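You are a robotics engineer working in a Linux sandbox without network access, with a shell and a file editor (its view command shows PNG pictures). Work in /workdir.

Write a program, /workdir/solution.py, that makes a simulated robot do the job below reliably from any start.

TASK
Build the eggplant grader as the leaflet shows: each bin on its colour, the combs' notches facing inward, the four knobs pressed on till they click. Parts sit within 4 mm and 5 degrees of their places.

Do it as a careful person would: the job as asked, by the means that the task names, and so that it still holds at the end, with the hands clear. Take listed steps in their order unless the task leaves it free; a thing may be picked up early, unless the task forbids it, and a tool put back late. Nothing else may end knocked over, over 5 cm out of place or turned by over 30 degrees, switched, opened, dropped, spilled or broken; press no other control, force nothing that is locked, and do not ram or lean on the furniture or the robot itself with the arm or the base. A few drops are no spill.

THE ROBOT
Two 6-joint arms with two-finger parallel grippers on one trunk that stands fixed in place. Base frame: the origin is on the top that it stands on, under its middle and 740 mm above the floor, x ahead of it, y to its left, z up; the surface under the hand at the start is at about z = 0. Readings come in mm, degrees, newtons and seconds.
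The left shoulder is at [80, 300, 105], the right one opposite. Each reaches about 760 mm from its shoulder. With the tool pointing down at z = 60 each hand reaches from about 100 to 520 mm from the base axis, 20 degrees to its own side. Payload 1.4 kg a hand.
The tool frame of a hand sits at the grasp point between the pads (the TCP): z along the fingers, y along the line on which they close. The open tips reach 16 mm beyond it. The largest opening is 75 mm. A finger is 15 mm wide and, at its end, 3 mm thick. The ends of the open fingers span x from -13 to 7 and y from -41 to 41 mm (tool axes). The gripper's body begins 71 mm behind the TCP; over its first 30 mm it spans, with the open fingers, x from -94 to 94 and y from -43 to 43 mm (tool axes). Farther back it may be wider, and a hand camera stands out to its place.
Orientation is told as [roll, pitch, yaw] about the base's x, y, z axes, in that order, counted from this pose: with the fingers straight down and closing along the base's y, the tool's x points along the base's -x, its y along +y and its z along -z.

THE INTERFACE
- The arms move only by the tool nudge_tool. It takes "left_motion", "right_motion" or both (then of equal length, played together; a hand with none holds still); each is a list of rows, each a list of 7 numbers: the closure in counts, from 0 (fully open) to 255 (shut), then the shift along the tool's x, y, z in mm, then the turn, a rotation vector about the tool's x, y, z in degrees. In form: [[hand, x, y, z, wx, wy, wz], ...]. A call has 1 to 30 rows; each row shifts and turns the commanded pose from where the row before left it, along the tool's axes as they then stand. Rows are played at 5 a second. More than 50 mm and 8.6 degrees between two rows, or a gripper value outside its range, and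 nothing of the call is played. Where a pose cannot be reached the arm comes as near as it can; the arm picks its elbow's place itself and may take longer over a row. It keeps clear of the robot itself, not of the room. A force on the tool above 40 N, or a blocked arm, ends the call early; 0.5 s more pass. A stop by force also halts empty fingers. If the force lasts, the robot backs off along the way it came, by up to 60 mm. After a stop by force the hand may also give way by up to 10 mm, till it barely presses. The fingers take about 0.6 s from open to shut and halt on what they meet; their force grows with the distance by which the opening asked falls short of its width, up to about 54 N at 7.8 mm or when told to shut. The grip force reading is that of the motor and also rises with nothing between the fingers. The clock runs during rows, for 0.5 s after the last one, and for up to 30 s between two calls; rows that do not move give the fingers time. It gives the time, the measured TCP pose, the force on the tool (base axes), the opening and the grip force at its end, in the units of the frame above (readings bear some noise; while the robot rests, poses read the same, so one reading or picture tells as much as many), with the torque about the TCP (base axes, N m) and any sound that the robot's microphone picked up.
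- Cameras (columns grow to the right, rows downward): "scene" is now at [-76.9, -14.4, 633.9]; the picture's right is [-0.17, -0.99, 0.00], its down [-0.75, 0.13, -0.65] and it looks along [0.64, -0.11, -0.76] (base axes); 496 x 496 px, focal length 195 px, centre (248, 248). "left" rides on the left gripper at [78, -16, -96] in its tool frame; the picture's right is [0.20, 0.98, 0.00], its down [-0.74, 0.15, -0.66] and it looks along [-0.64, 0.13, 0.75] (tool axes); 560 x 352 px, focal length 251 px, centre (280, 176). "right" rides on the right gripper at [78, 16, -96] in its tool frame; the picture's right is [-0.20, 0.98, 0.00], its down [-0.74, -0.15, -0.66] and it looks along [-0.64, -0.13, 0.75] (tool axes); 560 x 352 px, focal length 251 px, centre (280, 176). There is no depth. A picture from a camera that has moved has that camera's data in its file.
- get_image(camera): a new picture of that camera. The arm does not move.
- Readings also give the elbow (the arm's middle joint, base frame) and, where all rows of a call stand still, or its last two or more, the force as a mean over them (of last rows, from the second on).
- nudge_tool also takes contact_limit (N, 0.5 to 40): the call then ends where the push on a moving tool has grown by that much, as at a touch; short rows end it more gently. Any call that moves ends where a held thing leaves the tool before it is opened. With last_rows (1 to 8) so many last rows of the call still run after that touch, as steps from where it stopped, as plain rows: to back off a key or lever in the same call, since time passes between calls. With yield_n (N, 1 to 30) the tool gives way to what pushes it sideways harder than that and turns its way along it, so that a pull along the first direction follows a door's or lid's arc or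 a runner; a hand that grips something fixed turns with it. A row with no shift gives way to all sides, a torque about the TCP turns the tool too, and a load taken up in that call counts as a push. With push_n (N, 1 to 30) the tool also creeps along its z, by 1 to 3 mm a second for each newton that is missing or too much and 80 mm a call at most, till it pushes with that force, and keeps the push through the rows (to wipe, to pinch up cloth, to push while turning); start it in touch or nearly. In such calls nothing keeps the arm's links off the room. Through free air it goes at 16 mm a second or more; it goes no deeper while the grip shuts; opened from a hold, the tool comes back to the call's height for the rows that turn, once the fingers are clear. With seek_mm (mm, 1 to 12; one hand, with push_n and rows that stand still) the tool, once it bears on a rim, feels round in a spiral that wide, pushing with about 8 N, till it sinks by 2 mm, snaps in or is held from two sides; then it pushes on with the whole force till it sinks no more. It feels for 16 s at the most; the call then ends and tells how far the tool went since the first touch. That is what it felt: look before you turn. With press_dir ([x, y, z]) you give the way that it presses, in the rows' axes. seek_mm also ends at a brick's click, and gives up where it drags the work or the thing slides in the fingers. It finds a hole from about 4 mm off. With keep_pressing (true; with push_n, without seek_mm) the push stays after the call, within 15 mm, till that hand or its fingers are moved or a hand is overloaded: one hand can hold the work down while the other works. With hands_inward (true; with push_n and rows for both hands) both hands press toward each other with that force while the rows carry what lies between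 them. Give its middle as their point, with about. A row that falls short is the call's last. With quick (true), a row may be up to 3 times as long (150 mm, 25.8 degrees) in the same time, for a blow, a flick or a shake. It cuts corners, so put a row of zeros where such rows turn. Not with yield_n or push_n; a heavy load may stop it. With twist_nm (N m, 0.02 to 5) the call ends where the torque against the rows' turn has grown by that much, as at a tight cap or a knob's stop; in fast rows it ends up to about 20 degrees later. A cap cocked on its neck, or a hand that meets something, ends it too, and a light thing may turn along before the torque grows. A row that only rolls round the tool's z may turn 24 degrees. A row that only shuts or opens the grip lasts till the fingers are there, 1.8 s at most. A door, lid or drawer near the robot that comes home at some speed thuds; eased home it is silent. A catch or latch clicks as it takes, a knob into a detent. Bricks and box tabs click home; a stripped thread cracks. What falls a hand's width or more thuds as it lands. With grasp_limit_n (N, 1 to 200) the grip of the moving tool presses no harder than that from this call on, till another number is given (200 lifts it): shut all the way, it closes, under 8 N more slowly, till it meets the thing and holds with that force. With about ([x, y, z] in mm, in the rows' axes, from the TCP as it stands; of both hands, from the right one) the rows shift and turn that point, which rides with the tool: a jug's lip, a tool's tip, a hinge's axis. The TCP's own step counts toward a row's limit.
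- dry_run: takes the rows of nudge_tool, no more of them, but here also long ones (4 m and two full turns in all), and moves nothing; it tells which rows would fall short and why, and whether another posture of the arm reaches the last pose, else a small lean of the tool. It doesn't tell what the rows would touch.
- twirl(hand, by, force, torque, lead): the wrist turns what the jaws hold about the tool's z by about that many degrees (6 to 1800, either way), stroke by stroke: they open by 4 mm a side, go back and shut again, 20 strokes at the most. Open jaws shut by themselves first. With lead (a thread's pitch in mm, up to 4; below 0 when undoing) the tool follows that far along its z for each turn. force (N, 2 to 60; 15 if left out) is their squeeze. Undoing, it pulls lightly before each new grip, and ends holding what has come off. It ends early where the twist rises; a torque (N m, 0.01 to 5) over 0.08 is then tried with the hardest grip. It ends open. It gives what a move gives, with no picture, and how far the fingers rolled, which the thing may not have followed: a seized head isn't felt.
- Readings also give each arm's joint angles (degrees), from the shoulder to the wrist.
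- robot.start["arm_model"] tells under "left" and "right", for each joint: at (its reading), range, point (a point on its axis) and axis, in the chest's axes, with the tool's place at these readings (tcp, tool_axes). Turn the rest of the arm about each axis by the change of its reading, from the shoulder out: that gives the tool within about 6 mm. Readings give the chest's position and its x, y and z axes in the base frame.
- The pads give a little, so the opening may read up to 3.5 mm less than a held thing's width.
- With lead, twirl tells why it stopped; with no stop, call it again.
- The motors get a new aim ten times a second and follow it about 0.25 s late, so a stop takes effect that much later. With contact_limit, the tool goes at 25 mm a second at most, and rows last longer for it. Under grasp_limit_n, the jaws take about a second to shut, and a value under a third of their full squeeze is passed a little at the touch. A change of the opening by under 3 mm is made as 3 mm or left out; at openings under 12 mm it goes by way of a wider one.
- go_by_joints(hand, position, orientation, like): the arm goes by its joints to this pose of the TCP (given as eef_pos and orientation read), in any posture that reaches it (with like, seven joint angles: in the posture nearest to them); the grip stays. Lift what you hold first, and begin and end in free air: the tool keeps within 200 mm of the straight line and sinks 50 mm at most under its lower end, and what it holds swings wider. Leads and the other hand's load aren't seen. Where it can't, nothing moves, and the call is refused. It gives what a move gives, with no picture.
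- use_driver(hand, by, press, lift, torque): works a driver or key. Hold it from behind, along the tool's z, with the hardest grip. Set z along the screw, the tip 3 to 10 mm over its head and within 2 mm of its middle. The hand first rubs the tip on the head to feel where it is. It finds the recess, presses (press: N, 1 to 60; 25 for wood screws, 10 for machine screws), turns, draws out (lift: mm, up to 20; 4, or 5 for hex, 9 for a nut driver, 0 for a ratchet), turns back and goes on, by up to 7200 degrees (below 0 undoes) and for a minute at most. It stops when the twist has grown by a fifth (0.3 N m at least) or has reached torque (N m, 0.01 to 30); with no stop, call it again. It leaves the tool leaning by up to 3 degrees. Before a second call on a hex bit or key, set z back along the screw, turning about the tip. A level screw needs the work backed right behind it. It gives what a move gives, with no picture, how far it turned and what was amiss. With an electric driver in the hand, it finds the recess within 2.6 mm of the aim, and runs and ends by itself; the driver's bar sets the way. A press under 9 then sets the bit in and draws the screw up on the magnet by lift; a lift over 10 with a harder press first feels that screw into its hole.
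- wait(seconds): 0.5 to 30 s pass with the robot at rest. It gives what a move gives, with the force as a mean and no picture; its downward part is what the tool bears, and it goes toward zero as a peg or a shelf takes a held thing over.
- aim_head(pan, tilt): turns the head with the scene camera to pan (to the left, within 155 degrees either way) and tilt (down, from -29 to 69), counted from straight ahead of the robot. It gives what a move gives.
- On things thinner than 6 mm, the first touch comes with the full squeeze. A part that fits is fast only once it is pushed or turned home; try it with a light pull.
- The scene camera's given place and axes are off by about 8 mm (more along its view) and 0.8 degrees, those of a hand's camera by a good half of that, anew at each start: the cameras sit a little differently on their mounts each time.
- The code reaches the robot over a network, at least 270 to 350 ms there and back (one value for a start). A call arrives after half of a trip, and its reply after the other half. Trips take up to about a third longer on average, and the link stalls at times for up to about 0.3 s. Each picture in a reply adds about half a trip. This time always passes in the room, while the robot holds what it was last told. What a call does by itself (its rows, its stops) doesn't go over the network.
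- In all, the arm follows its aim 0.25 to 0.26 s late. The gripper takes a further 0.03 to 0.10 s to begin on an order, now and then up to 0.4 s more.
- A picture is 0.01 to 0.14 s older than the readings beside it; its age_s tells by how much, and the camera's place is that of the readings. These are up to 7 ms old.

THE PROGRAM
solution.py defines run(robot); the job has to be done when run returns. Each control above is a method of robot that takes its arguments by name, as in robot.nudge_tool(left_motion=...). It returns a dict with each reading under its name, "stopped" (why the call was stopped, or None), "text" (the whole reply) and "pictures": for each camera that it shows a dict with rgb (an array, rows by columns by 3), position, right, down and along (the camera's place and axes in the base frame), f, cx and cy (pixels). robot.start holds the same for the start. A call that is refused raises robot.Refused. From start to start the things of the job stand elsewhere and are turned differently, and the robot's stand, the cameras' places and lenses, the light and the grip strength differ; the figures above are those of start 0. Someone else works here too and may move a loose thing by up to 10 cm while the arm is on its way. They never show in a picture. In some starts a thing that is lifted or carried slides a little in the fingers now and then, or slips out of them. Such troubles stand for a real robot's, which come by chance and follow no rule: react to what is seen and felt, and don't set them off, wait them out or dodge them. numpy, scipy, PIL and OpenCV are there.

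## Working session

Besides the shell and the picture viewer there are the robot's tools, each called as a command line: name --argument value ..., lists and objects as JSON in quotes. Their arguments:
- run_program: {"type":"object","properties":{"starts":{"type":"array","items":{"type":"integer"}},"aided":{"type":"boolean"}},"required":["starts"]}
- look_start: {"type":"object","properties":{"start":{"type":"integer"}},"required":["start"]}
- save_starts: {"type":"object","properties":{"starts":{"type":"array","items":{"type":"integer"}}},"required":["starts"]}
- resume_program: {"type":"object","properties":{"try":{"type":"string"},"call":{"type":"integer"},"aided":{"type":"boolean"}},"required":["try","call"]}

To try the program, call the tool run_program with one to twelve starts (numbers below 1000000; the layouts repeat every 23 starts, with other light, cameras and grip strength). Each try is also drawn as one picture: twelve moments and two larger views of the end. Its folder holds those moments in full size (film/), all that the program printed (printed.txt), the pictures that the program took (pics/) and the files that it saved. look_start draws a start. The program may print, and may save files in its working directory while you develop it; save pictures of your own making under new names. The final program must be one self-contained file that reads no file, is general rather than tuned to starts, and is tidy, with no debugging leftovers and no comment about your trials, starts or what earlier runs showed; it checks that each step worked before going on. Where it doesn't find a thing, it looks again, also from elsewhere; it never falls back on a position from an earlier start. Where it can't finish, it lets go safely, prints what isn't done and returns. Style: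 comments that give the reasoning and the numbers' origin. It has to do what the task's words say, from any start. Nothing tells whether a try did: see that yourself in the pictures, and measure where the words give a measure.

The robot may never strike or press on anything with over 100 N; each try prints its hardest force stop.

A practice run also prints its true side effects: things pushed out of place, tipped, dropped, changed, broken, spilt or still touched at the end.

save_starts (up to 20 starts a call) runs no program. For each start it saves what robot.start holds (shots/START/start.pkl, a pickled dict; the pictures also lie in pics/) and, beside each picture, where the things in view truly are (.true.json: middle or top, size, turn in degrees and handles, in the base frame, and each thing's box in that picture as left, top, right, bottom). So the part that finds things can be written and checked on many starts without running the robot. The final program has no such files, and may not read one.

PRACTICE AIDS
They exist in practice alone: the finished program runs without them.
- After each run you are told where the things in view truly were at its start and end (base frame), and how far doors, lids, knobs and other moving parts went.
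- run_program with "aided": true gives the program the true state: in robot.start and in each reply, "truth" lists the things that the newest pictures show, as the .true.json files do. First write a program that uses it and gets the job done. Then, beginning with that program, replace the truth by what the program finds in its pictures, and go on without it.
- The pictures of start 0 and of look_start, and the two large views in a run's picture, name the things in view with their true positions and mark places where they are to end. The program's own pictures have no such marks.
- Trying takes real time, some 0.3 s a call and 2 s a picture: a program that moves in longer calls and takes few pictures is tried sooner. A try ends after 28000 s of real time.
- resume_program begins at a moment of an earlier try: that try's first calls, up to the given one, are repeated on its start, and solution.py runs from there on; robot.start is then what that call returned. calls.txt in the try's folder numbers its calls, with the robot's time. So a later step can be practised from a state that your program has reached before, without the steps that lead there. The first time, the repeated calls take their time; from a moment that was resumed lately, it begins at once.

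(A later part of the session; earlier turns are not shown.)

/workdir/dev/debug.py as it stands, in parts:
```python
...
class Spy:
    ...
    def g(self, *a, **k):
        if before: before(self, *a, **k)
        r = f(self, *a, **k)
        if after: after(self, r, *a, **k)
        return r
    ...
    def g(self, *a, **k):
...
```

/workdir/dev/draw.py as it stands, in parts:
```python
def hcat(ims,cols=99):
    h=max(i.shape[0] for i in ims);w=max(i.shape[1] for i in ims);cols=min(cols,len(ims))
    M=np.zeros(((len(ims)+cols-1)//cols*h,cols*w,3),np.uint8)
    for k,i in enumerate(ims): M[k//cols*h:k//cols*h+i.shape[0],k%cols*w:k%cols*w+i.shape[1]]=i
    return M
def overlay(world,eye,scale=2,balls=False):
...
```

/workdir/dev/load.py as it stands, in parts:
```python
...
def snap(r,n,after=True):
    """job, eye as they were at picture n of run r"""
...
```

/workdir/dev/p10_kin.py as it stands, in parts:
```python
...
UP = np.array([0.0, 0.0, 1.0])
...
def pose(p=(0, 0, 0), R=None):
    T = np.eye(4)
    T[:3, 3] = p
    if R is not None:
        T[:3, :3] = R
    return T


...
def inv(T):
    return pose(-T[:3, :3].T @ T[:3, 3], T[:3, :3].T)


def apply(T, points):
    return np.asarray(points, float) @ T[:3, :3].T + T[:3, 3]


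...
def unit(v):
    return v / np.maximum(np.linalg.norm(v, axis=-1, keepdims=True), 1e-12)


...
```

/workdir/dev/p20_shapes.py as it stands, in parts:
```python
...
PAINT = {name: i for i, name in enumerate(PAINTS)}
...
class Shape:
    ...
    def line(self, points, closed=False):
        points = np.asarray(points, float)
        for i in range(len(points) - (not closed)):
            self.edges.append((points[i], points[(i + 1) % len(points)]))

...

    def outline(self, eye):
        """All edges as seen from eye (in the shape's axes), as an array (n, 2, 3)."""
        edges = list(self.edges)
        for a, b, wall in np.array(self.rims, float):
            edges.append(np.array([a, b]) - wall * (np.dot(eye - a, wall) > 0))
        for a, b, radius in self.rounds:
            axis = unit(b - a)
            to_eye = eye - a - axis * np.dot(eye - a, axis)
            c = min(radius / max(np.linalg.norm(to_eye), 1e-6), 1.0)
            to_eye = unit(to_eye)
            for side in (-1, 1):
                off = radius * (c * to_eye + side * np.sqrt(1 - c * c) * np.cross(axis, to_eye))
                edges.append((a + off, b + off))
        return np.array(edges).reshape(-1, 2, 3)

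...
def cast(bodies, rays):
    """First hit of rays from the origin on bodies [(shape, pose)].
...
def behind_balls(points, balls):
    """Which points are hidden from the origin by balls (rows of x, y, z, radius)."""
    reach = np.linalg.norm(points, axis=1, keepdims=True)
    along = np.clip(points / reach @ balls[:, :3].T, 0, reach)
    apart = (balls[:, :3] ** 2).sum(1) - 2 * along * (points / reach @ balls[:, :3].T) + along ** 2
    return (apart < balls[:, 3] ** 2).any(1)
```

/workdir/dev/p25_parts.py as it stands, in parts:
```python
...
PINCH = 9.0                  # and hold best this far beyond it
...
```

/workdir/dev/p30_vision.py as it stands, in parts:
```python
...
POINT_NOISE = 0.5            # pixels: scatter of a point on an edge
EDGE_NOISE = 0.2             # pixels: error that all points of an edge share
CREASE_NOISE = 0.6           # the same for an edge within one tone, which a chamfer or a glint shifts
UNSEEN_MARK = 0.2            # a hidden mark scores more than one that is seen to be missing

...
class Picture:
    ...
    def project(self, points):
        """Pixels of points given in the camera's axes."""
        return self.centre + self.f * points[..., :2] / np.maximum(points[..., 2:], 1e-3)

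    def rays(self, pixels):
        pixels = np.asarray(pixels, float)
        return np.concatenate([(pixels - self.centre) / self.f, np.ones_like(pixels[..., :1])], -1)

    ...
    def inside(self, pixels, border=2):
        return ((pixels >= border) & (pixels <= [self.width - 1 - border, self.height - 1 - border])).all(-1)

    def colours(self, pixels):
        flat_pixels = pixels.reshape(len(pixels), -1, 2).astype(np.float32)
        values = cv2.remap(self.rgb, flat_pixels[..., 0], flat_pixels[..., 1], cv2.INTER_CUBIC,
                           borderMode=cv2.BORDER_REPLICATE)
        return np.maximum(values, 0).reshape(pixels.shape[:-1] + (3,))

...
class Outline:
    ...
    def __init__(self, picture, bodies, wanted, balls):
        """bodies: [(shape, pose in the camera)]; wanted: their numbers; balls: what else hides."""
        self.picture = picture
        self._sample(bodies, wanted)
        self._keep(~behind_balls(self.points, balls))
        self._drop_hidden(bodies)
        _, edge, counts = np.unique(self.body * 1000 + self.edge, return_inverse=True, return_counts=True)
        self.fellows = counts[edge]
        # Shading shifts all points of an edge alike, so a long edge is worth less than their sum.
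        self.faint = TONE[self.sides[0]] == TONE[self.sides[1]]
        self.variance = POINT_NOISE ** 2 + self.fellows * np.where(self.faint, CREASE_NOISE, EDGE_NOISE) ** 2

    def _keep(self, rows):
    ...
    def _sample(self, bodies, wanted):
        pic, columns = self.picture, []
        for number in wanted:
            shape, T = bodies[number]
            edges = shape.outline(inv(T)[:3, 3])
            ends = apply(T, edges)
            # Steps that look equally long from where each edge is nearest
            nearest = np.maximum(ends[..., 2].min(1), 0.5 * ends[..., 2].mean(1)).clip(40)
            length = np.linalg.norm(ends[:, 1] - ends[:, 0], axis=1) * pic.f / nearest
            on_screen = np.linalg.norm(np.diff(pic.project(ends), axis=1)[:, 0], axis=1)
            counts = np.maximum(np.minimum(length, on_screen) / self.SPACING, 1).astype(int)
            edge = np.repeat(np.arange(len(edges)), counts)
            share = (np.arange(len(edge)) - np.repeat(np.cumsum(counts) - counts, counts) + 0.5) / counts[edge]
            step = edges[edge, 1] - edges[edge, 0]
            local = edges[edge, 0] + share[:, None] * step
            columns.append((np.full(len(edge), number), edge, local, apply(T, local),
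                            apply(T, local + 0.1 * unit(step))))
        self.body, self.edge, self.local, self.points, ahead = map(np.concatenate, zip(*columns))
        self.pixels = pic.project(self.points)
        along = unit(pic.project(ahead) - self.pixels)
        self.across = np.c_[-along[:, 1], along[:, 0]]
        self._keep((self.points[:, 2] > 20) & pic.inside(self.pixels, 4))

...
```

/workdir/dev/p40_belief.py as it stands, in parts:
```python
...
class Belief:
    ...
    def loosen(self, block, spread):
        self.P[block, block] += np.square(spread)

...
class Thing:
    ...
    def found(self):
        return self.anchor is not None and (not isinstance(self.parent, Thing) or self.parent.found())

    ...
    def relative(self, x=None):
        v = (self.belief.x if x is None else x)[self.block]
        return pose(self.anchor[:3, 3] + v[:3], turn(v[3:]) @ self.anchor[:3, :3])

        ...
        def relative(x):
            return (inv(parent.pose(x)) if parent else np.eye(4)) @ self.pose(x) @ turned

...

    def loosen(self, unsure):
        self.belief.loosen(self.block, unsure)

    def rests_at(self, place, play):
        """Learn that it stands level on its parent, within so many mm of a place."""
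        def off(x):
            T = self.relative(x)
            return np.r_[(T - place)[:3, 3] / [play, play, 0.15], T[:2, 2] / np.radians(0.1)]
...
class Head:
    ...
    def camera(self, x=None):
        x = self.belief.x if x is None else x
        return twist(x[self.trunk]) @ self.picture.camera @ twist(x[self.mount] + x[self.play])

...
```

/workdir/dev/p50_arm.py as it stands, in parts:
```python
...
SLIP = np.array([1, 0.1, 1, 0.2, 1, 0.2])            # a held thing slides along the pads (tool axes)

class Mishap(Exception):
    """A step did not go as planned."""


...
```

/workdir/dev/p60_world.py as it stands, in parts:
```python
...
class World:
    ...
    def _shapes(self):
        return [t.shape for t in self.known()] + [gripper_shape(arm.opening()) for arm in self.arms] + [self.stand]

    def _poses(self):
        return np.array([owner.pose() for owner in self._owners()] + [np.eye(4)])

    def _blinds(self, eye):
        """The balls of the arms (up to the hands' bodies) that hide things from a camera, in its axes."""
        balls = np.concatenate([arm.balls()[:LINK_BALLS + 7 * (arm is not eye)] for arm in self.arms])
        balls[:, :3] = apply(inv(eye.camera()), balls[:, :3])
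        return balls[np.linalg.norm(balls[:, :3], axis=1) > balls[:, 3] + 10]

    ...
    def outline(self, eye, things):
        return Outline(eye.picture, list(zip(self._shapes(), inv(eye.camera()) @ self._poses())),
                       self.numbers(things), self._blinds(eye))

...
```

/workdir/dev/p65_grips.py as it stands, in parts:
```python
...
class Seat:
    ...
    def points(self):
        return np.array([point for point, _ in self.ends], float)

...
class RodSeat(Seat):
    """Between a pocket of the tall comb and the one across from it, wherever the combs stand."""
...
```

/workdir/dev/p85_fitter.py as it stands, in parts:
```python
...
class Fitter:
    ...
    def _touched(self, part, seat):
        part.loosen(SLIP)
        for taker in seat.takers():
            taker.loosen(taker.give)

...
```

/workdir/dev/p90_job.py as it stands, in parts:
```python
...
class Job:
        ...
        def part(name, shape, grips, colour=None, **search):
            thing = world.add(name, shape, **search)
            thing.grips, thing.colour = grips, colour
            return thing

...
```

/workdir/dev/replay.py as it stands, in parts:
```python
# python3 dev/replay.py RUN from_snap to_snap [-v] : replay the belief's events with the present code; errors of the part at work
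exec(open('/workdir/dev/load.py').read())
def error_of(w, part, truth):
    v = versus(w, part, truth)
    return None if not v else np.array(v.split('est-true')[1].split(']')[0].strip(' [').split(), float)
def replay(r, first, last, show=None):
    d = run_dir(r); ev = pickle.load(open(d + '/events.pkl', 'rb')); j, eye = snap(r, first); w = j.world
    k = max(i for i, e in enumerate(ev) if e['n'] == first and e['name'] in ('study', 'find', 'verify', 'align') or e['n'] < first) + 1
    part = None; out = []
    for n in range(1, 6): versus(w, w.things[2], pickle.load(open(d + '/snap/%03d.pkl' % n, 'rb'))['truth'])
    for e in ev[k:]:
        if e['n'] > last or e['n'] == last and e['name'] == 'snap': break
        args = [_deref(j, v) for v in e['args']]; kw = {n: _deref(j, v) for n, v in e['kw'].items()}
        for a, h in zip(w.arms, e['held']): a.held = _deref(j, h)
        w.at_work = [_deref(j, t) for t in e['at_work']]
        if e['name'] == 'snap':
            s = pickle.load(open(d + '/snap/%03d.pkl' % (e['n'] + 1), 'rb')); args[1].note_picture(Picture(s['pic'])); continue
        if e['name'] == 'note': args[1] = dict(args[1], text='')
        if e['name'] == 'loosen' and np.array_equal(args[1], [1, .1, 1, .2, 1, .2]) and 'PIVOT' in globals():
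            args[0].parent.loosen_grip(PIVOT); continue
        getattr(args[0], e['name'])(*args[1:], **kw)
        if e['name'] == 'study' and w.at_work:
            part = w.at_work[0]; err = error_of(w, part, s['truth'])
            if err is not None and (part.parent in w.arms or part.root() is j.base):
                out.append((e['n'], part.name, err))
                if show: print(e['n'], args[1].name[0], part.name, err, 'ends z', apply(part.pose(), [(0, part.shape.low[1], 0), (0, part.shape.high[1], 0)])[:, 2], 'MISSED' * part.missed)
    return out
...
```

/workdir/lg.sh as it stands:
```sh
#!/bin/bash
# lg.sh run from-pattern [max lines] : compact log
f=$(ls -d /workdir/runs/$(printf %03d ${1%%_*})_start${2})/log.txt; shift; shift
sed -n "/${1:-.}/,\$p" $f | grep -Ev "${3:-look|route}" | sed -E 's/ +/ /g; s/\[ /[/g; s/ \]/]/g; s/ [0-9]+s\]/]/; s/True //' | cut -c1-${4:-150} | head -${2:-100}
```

View /workdir/v/a.png

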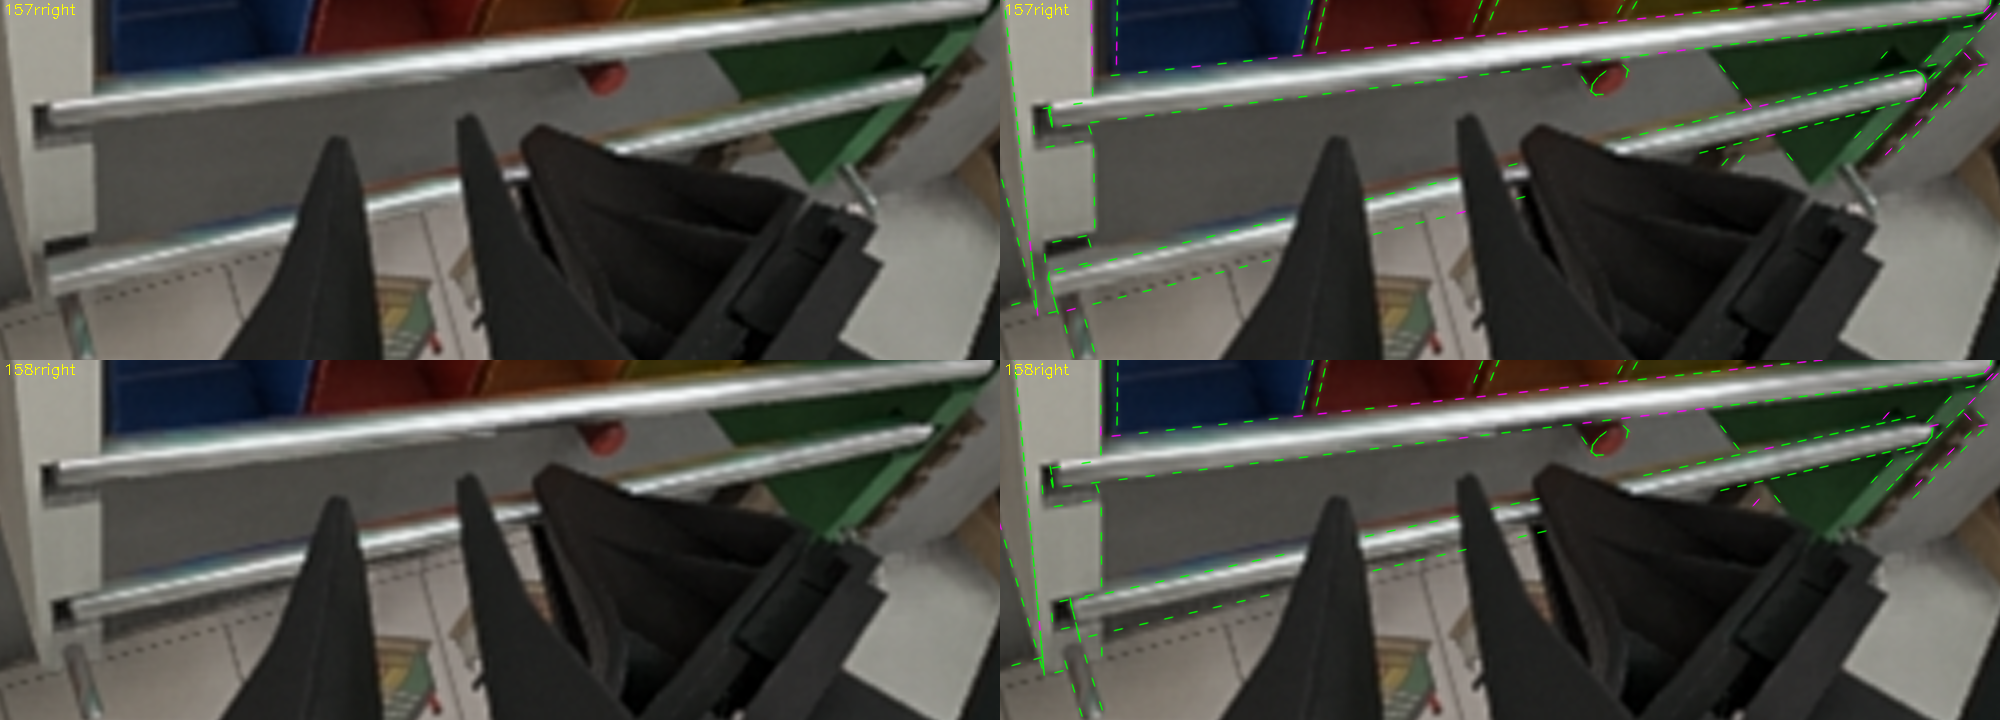

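```bash
cd /workdir; cat > dev/ed.py <<'EOF'
def sub(f, a, b, n=1):
    f = f if '/' in f else __import__('glob').glob('/workdir/dev/%s*.py' % f)[0]
    s = open(f).read()
    assert s.count(a) >= 1, (f, a)
    open(f, 'w').write(s.replace(a, b) if n == 0 else s.replace(a, b, n))
def cut(f, start, end, new):
    f = __import__('glob').glob('/workdir/dev/%s*.py' % f)[0]
    s = open(f).read(); a = s.index(start); b = s.index(end, a) if end else len(s)
    open(f, 'w').write(s[:a] + new + s[b:])
EOF
(for r in "24_1 108 165" "24_2 109 172"; do python3 dev/replay.py $r & done; wait) 2>&1
python3 - <<'EOF'
exec(open('/workdir/dev/ed.py').read())
sub('p30', '''UNSEEN_MARK =''', '''MIRROR_NOISE = 1.0           # mm, on top of that for steel: near its outline it mirrors what lies behind it
UNSEEN_MARK =''')
sub('p30', '''        self.variance = POINT_NOISE ** 2 + self.fellows * np.where(self.faint, CREASE_NOISE, EDGE_NOISE) ** 2
''', '''        mirror = (self.sides == PAINT["steel"]).any(0) * MIRROR_NOISE * picture.f / self.points[:, 2]
        self.variance = POINT_NOISE ** 2 + self.fellows * (np.where(self.faint, CREASE_NOISE, EDGE_NOISE) ** 2 + mirror ** 2)
''')
EOF
echo mirror; (for r in "24_1 108 165" "24_2 109 172"; do python3 dev/replay.py $r & done; wait) 2>&1
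python3 - <<'EOF'
exec(open('/workdir/dev/ed.py').read())
sub('p40', '''    def loosen(self, unsure):
        self.belief.loosen(self.block, unsure)
''', '''    def loosen(self, unsure):
        """It may have moved by that much along its parent's axes.  In a hand it turns about the pinch."""
        moves = np.diag(unsure).astype(float)
        if isinstance(self.parent, Arm):
            moves[3:, :3] = np.cross(np.radians(moves[3:, 3:]), self.relative()[:3, 3] - PINCH * UP)
        self.belief.P[np.ix_(self.block, self.block)] += moves.T @ moves
''')
sub('p50', '''

class Mishap''', '''PIVOT = np.array([0.2, 0.05, 0.2, 0.2, 1.5, 0.2])    # but a light touch only turns it between them


class Mishap''')
sub('p85', '''        part.loosen(SLIP)
''', '''        part.loosen(PIVOT)
''')
sub('/workdir/dev/replay.py', "args[0].parent.loosen_grip(PIVOT)", "args[0].loosen(PIVOT)")
EOF
echo pivot; (for r in "24_1 108 165" "24_2 109 172"; do python3 dev/replay.py $r & done; wait) 2>&1
```

```text
  rod   n 55 mean [ 0.2  -0.32  1.15] rms [1.35 1.03 2.09] max [3.84 2.97 4.67]
  rod   n 32 mean [-0.25  0.39  0.2 ] rms [0.73 0.77 0.64] max [2.28 1.76 1.6 ]
  bar   n 17 mean [-0.43  0.03  0.03] rms [0.93 0.47 0.62] max [2.18 1.06 1.56]
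mirror
  rod   n 55 mean [ 0.27 -0.26  0.55] rms [1.68 0.94 1.85] max [4.58 3.44 4.66]
  rod   n 32 mean [-0.56 -0.25  0.88] rms [1.03 0.81 1.48] max [2.3  1.81 3.93]
  bar   n 17 mean [-0.52 -0.16  0.11] rms [0.96 0.57 0.58] max [2.15 1.06 1.33]
pivot
  rod   n 55 mean [ 0.09 -0.29  0.35] rms [1.59 0.95 1.53] max [4.16 3.44 3.95]
  rod   n 32 mean [ 1.71 -0.1   0.88] rms [4.39 0.83 1.43] max [12.96  1.86  3.48]
  bar   n 17 mean [-0.47 -0.09  0.07] rms [0.89 0.6  0.59] max [2.03 1.4  1.33]
```

```bash
cd /workdir; python3 dev/replay.py 24_1 108 152 -v | tr -s ' ' | paste - - ; ./lg.sh 24 1 "INSTALL rod" 30 "route| go |TRUE|look|held" | cut -c1-100
```

```text
109 l rod [-1.87 0.41 -0.3 ] ends z [50.68 50.86] 	110 l rod [-0.5 -0.02 0.61] ends z [152.29 126.58] 
111 r rod [-0.83 -1.71 2.22] ends z [155.73 126.34] 	112 l rod [-1.55 -0.24 1.48] ends z [132.78 113.79] 
113 r rod [-1.73 -0.2 1.19] ends z [131.73 114.24] 	114 r rod [-0.76 -0.19 1.66] ends z [124.77 110.14] 
115 r rod [-1.01 -1.47 1.59] ends z [120.03 96.73] 	116 r rod [-1.68 -0.86 1.95] ends z [114.83 90.67] 
117 l rod [-0.78 0.04 0.92] ends z [112.71 84.72] 	118 r rod [-0.9 0.54 -0.15] ends z [110.7 84.59] 
121 l rod [-2.32 -0.05 -0.64] ends z [47.18 47.74] 	122 l rod [-1.55 -0.57 0.8 ] ends z [168.44 142.57] 
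123 r rod [ 0.19 -0.97 0.52] ends z [168.67 141.77] 	124 l rod [-0.14 0.12 0.45] ends z [131.52 116.78] 
125 r rod [-0.1 0.07 0.61] ends z [131.69 116.93] 	126 r rod [ 0.07 -0.46 0.56] ends z [122.86 107.64] 
127 r rod [-0.47 0.09 1.05] ends z [116.48 101.02] 	128 r rod [ 0.8 -1.08 0.02] ends z [111.57 93.9 ] 
129 l rod [0.48 0.02 0.88] ends z [109.96 85.2 ] 	130 r rod [ 0.81 -0.43 2.82] ends z [102.6 96.45] 
131 r rod [ 0.64 -0.51 3.18] ends z [103.47 96.31] 	132 r rod [ 0.72 -0.71 3.48] ends z [104.16 96.22] 
133 r rod [ 0.73 -0.51 2.08] ends z [166.11 153.46] 	134 r rod [ 0.87 -1.35 1.76] ends z [165.64 155.31] 
135 l rod [9.91 0.4 0.62] ends z [168.15 150.48] 	136 r rod [ 9.31 -0.03 0.62] ends z [134.67 107.98] 
137 l rod [ 9.22 -0.18 1.13] ends z [134.67 109. ] 	138 l rod [12.96 1.86 -0.83] ends z [138.88 90.83] 
139 l rod [5.69 1.35 0.07] ends z [135.31 82.24] 	140 l rod [ 5.13 1.29 -0.78] ends z [125.11 76.71] 
141 r rod [ 5.07 0.86 -0.27] ends z [120.01 74.84] 	142 l rod [ 8.22 1.35 -1.04] ends z [122.82 70.47] 
145 l keeper bar [-2.03 1.4 -0.08] ends z [28.72 29.13] 	146 l keeper bar [-0.66 0.85 0.62] ends z [158.65 158.86] 
147 r keeper bar [-0.04 -0.41 1.11] ends z [159.09 159.41] 	148 l keeper bar [-0.44 0.27 -0.13] ends z [146.59 157.44] 
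149 r keeper bar [-0.42 -0.07 0.12] ends z [146.79 157.75] 	150 r keeper bar [-1.04 0.09 0.14] ends z [141.12 151.46] 
151 r keeper bar [-0.73 -0.51 0.56] ends z [141.44 151.98] 	152 r keeper bar [-1.05 -0.21 0.56] ends z [141.45 151.98] 
 rod n 32 mean [ 1.71 -0.1 0.88] rms [4.39 0.83 1.43] max [12.96 1.86 3.48]	 bar n 8 mean [-0.8 0.18 0.36] rms [0.98 0.64 0.54] max [2.03 1.4 1.11]
[242 p81] INSTALL rod [539.1 244.7 18.2] -> [257. -97. 97.5]
[242 p81] move left cost 0.5 direct lean 18 grasp [0. 0. 0.] lean 22
[267 p89] hover 0 aim [0. 4.5 14.4] is [1.4 4.2 13.9 0.3 3.4 22.1]
[269 p90] ENDS IN 1 [0.1 4.5 6.4 0.7 3.8 13.9]
[272 p91] ENDS IN 2 [-1. -3.3 1.1 -0.6 -3.6 4.6]
[280 p93] SITS rod [-1.1 -2. -0.8 -0.8 -2.2 2.2]
[280 p93] INSTALL rod [570.6 251.2 18.] -> [299.9 -99.8 97.3]
[280 p93] move left cost 0.6 direct lean 30 grasp [0. 0. 0.] lean 20
[305 p102] hover 0 aim [0. 4.5 14.4] is [0.9 4.2 13.5 0.4 4.9 22.1]
[307 p103] ENDS IN 1 [0.4 5. 8.4 0. 5.6 17.4]
[310 p104] ENDS IN 2 [-0.1 -1.6 1.6 0.3 -1.2 7.]
[318 p106] SITS rod [-1.1 -0.9 1. -0.3 -1. 0.1]
[318 p106] INSTALL rod [631.1 265.6 17.6] -> [340.8 -103.7 97.3]
[318 p106] move left cost 1.5 direct lean 36 grasp [0. 0. 0.] lean 27
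[343 p114] hover 0 aim [0. 4.5 14.4] is [-1. 4.1 13.7 -1.6 4.8 24.3]
[345 p115] ENDS IN 1 [0.1 3.7 5.8 0.6 4.3 14.5]
[348 p116] ENDS IN 2 [-0.1 -2.3 4.3 -0.2 -2.2 6.1]
[356 p118] SITS rod [-1. -0.5 1. -0.1 -0.6 -0.3]
[356 p118] INSTALL rod [601.1 259.8 17.7] -> [381.4 -107.2 97.1]
[356 p118] move left cost 4.0 direct lean 25 grasp [0. 15. 0.] lean 26
[378 p126] hover 0 aim [0. 4.5 14.4] is [0.3 4.8 14. 0.1 5.5 22.7]
[380 p127] ENDS IN 1 [-0. 4.2 7.5 0.1 4.8 16.]
[383 p128] ENDS IN 2 [-0.1 -1.8 2.2 2.4 -1.3 9.1]
[391 p130] SITS rod False [0.5 -0.8 1.9 -3. -1.3 -3.6]
[391 p130] move right cost 0.2 direct lean 17 grasp [0. 0. 0.] lean 16
[414 p138] hover 0 aim [0. 4.5 14.4] is [0.2 5.2 14.1 -0.9 4.4 22.4]
[416 p139] ENDS IN 1 [0.3 4.7 7. 0.1 3.8 16.3]
[419 p140] ENDS IN 2 [1.4 -2.2 1.9 1. -2.5 5.2]
[427 p142] SITS rod [0.8 1.4 -1. 0.7 1.2 0.9]
[427 p142] INSTALL keeper bar [258.8 372.8 0.] -> [332.3 38.2 117.3]
```

```bash
cd /workdir; cat > dev/t_rodprof.py <<'EOF'
exec(open('/workdir/dev/load.py').read())
H=np.zeros((2,9,61));N=np.zeros((2,9));B=np.zeros((2,9,61))
us=np.linspace(-1.8,1.8,61)
for r,ns in (('24_1',range(16,226,2)),('24_2',range(16,150,2)),('24_3',range(16,56))):
  for n in ns:
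    j,eye=snap(r,n);w=j.world
    if eye is w.head: continue
    C=eye.camera();pic=eye.picture
    for rod in j.rods:
        if not rod.found() or rod.parent in w.arms: continue
        T=rod.pose();kind=int(rod.parent is j.base)
        if kind:
            S=min((RodSeat(j.base,j.combs,k).pose() for k in range(4)),key=lambda S:np.linalg.norm(S[:3,3]-T[:3,3]));T=S
        P=apply(T,[(0,y,0) for y in np.linspace(-130,130,27)]);ax=T[:3,1]
        to=C[:3,3]-P;to=unit(to-np.outer(to@ax,ax));side=np.cross(ax,to);side*=np.sign(side[:,2:]);e=np.degrees(np.arcsin(to[:,2]))
        Q=apply(inv(C),P[:,None]+side[:,None]*us[None,:,None]*5);px=pic.project(Q)
        ok=pic.inside(px).all(1)&(Q[...,2].min(1)>40)&(np.linalg.norm(px[:,0]-px[:,-1],axis=1)>14)&(e>0)
        if not ok.any(): continue
        dep=cast(list(zip(w._shapes(),inv(C)@w._poses())),pic.rays(px[:,[0,30,60]]).reshape(-1,3))[0].reshape(-1,3)
        ok&=(dep>Q[:,30,2:]-15).all(1)&~behind_balls(Q[:,30],w._blinds(eye))
        if not ok.any(): continue
        c=pic.colours(px[ok]);g=np.linalg.norm(np.gradient(c,axis=1),axis=2)/(c.mean(2)+40);g/=g.max(1,keepdims=True)
        for ee,gg,cc in zip(e[ok],g,c): k=min(int(ee/10),8);H[kind,k]+=gg;N[kind,k]+=1;B[kind,k]+=cc.mean(1)
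img=np.full((9*70,1240,3),255,np.uint8)
for kind in (0,1):
  for k in range(9):
    if N[kind,k]<10: continue
    x0=kind*620;y0=70*k+66;X=lambda u:int(x0+305+u/1.8*300);e=np.radians(10*k+5)
    for u,col in ((-1,(0,0,0)),(1,(0,0,0)),(-np.sin(e/2),(0,160,0)),(np.cos(e/2),(0,160,0))): cv2.line(img,(X(u),y0),(X(u),y0-60),col)
    for v,col in ((H[kind,k]/N[kind,k]*70,(0,0,255)),(B[kind,k]/N[kind,k]/4,(255,0,0))): cv2.polylines(img,[np.array([(X(u),int(y0-a)) for u,a in zip(us,v)])],False,col,2)
    cv2.putText(img,'%d n%d'%(10*k+5,N[kind,k]),(x0,y0-45),0,.5,(0,0,0))
cv2.imwrite('v/a.png',img)
EOF
time python3 dev/t_rodprof.py
```

```text
real	0m4.994s
user	0m5.405s
sys	0m0.326s
```

View /workdir/v/a.png

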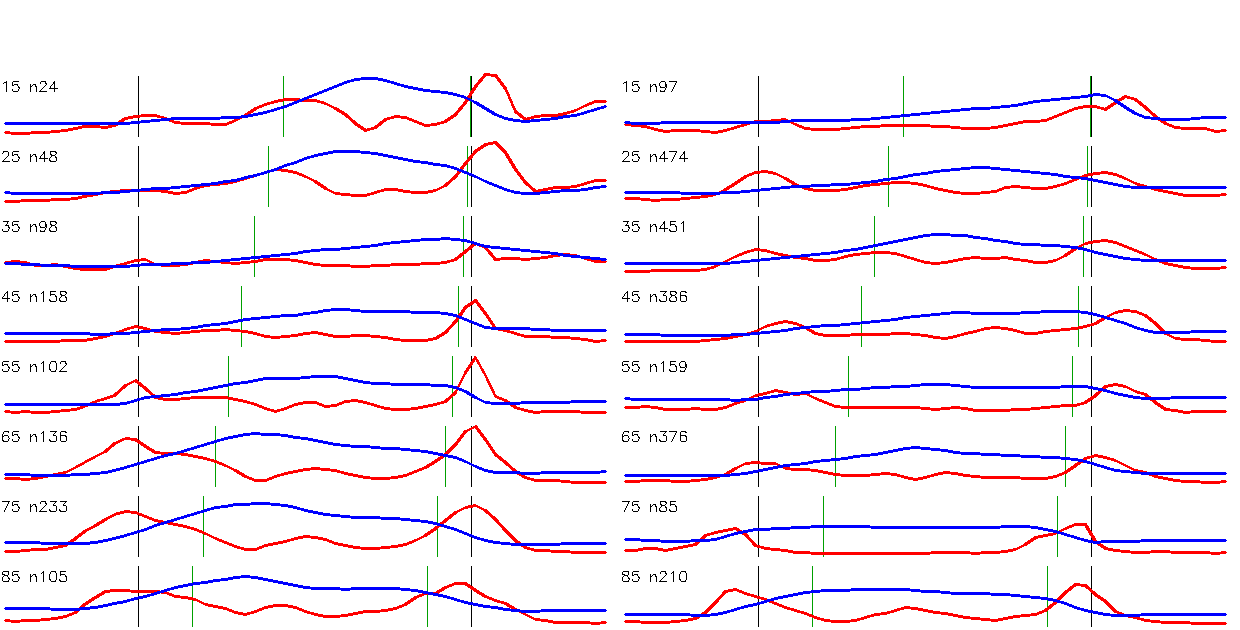

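```bash
cd /workdir; python3 - <<'EOF'
exec(open('/workdir/dev/ed.py').read())
sub('p20', '''    def outline(self, eye):
        """All edges as seen from eye (in the shape's axes), as an array (n, 2, 3)."""''', '''    def outline(self, eye, up):
        """All edges as seen from eye, as an array (n, 2, 3); eye and up are in the shape's axes."""''')
sub('p20', '''                edges.append((a + off, b + off))
''', '''                if off @ up > -0.55 * radius:      # a rod's underside mirrors the table, so it has no outline
                    edges.append((a + off, b + off))
''')
sub('p30', "shape.outline(inv(T)[:3, 3])", "shape.outline(inv(T)[:3, 3], bodies[-1][1][:3, 2] @ T[:3, :3])")
sub('p30', '''"""bodies: [(shape, pose in the camera)]; wanted: their numbers; balls: what else hides."""''', '''"""bodies: [(shape, pose in the camera)], the last one upright; wanted: numbers; balls: what else hides."""''')
sub('p30', "MIRROR_NOISE = 1.0 ", "MIRROR_NOISE = 0.4 ")
EOF
grep -n "\.outline(" dev/*.py | grep -v "^dev/t_"; (for r in "24_1 81 143" "24_2 109 172"; do python3 dev/replay.py $r -v > /tmp/r_${r%% *}.txt & done; wait) 2>&1; for f in /tmp/r_24_1.txt /tmp/r_24_2.txt; do awk '{gsub(/[\[\]]/," "); if ($3!="rod" || $4^2>4 || $5^2>3 || $6^2>3 || $1>=157 || ($1>=128 && $1<=135 && FILENAME~/_1/)) print}' $f | tr -s ' ' | paste - -; done
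```

```text
dev/dims.py:16:                r=m.body==i;eye=inv(P[i])[:3,3];E0=shapes[k][0].outline(eye)[m.edge[r]]
dev/dims.py:19:                    E=shapes[k][a+1].outline(eye)[m.edge[r]];m.local=loc.copy();m.local[r]=E[:,0]+s*(E[:,1]-E[:,0]);Jd[:,a]+=m.offsets(P)/0.01
dev/p30_vision.py:116:            edges = shape.outline(inv(T)[:3, 3], bodies[-1][1][:3, 2] @ T[:3, :3])
dev/p60_world.py:160:        counts = np.bincount(self.outline(eye, known).body, minlength=len(known))
dev/p70_plan.py:135:        outline = world.outline(eye, [thing] + list({other for _, other in ends if other}))
84 l rod -2.82 1.22 -0.57 ends z 45.68 45.06 	98 r rod 2.23 -0.05 -0.23 ends z 153.2 134.19 
111 r rod -0.76 -2.02 2.21 ends z 155.54 126.48 	121 l rod -2.42 0.25 -0.62 ends z 47.2 47.53 
128 r rod 0.78 -1.21 0.03 ends z 111.39 94.08 	129 l rod 0.29 0.14 0.96 ends z 109.93 85.38 
130 r rod -0.18 0.62 -0.06 ends z 111.23 82.04 	131 r rod -0.11 0.55 -0.04 ends z 111.24 82.07 
132 r rod -0.09 0.49 -0.03 ends z 111.25 82.09 	133 r rod 0.14 0.11 0.01 ends z 171.71 143.7 
134 r rod 0.29 -0.73 -0.29 ends z 170.64 146.19 	135 l rod -0.01 -0.04 -0.27 ends z 170.4 146.46 
 rod n 53 mean -0.38 0.09 0.07 rms 1.06 0.76 0.67 max 2.82 2.02 2.21 	
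112 l rod -0.32 2.05 -0.9 ends z 42.13 42.1 	124 l rod 0.89 1.82 -0.53 ends z 44.41 42.35 
138 r rod 4.02 -0.87 -0.39 ends z 148.18 134.64 	139 l rod 2.13 0.69 -1.58 ends z 126.42 112.02 
140 r rod 2.04 0.65 -1.43 ends z 127.08 111.66 	141 r rod 4.08 -1.18 -0.54 ends z 122.9 107.65 
142 r rod 3.91 -0.43 -0.84 ends z 118.8 97.13 	143 r rod 6.03 -2.29 -1.12 ends z 123.86 107.52 
144 r rod 3.98 -0.01 0.1 ends z 116.65 101.18 	145 r rod 4.59 -1.29 -0.28 ends z 112.01 97.08 
146 r rod 4.98 -1.31 -0.84 ends z 112.04 93.95 	147 l rod 2.26 -0.13 0.58 ends z 108.15 88.64 
148 r rod 4.6 -0.38 1.4 ends z 110.74 87.69 	151 l rod -2.13 3.31 -1.75 ends z 45. 45.13 
152 l rod -3.42 -0.41 -0.5 ends z 159.24 139.27 	156 r rod 0.28 -1.04 -2.36 ends z 124.31 100.48 
157 r rod 0.2 -0.47 -1.97 ends z 117.3 92.27 	158 r rod 0.3 -0.35 -1.68 ends z 111.63 84.56 
159 l rod -0.46 -0.96 0.84 ends z 104.92 90.31 	160 r rod 0.58 -1.85 3.19 ends z 110.33 89.6 
161 r rod 0.67 -1.87 3.34 ends z 110.7 89.53 	162 r rod 0.67 -1.82 3.41 ends z 110.84 89.51 
163 r rod 0.58 -0.83 2.66 ends z 159.37 139.49 	164 r rod 0.9 -0.31 3.27 ends z 167.91 146.17 
165 l rod -0.36 -0.92 1.63 ends z 172.23 140.58 	166 r rod -1.68 -0.26 2.74 ends z 139.91 107.13 
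167 l rod -2.07 -0.27 2.41 ends z 138.99 107.38 	168 l rod -1.33 -0.98 1.68 ends z 130.05 98.86 
169 l rod 0.84 0.17 2.39 ends z 133.34 80.98 	170 l rod -1.21 -1.24 2.16 ends z 130.74 75.1 
171 l rod -0.92 -0.38 1.81 ends z 129.22 77.93 	172 l rod -1.13 -0.71 2.64 ends z 127.79 77.01 
 rod n 55 mean 0.36 -0.38 0.28 rms 2.05 1.02 1.52 max 6.03 3.31 3.41 	
```

```bash
cd /workdir; python3 - <<'EOF'
exec(open('/workdir/dev/ed.py').read())
f='/workdir/dev/replay.py'
sub(f, "        if e['name'] == 'study' and w.at_work:\n", """        for a in sys.argv:
            if e['name'] == 'study' and a.startswith('-d%d@' % e['n']):
                *c, sc = np.array(a.split('@')[1].split(','), float); c = (np.array(c) * sc).astype(int)
                DRAWN.append(overlay(w, args[1], sc)[c[1]:c[3], c[0]:c[2]]); cv2.imwrite('/workdir/v/a.png', hcat(DRAWN, max(1, 1900 // DRAWN[0].shape[1])))
        if e['name'] == 'study' and w.at_work:
""")
sub(f, "def error_of", "DRAWN = []\ndef error_of")
EOF
python3 dev/replay.py 24_2 133 160 -d138@0,0,560,352,1.7 -d141@0,0,560,352,1.7 -d159@0,0,560,352,1.7 -d160@160,100,440,276,3.4
```

```text
  rod   n 23 mean [ 0.52  0.03 -0.52] rms [1.67 1.08 1.32] max [3.97 3.32 3.22]
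```

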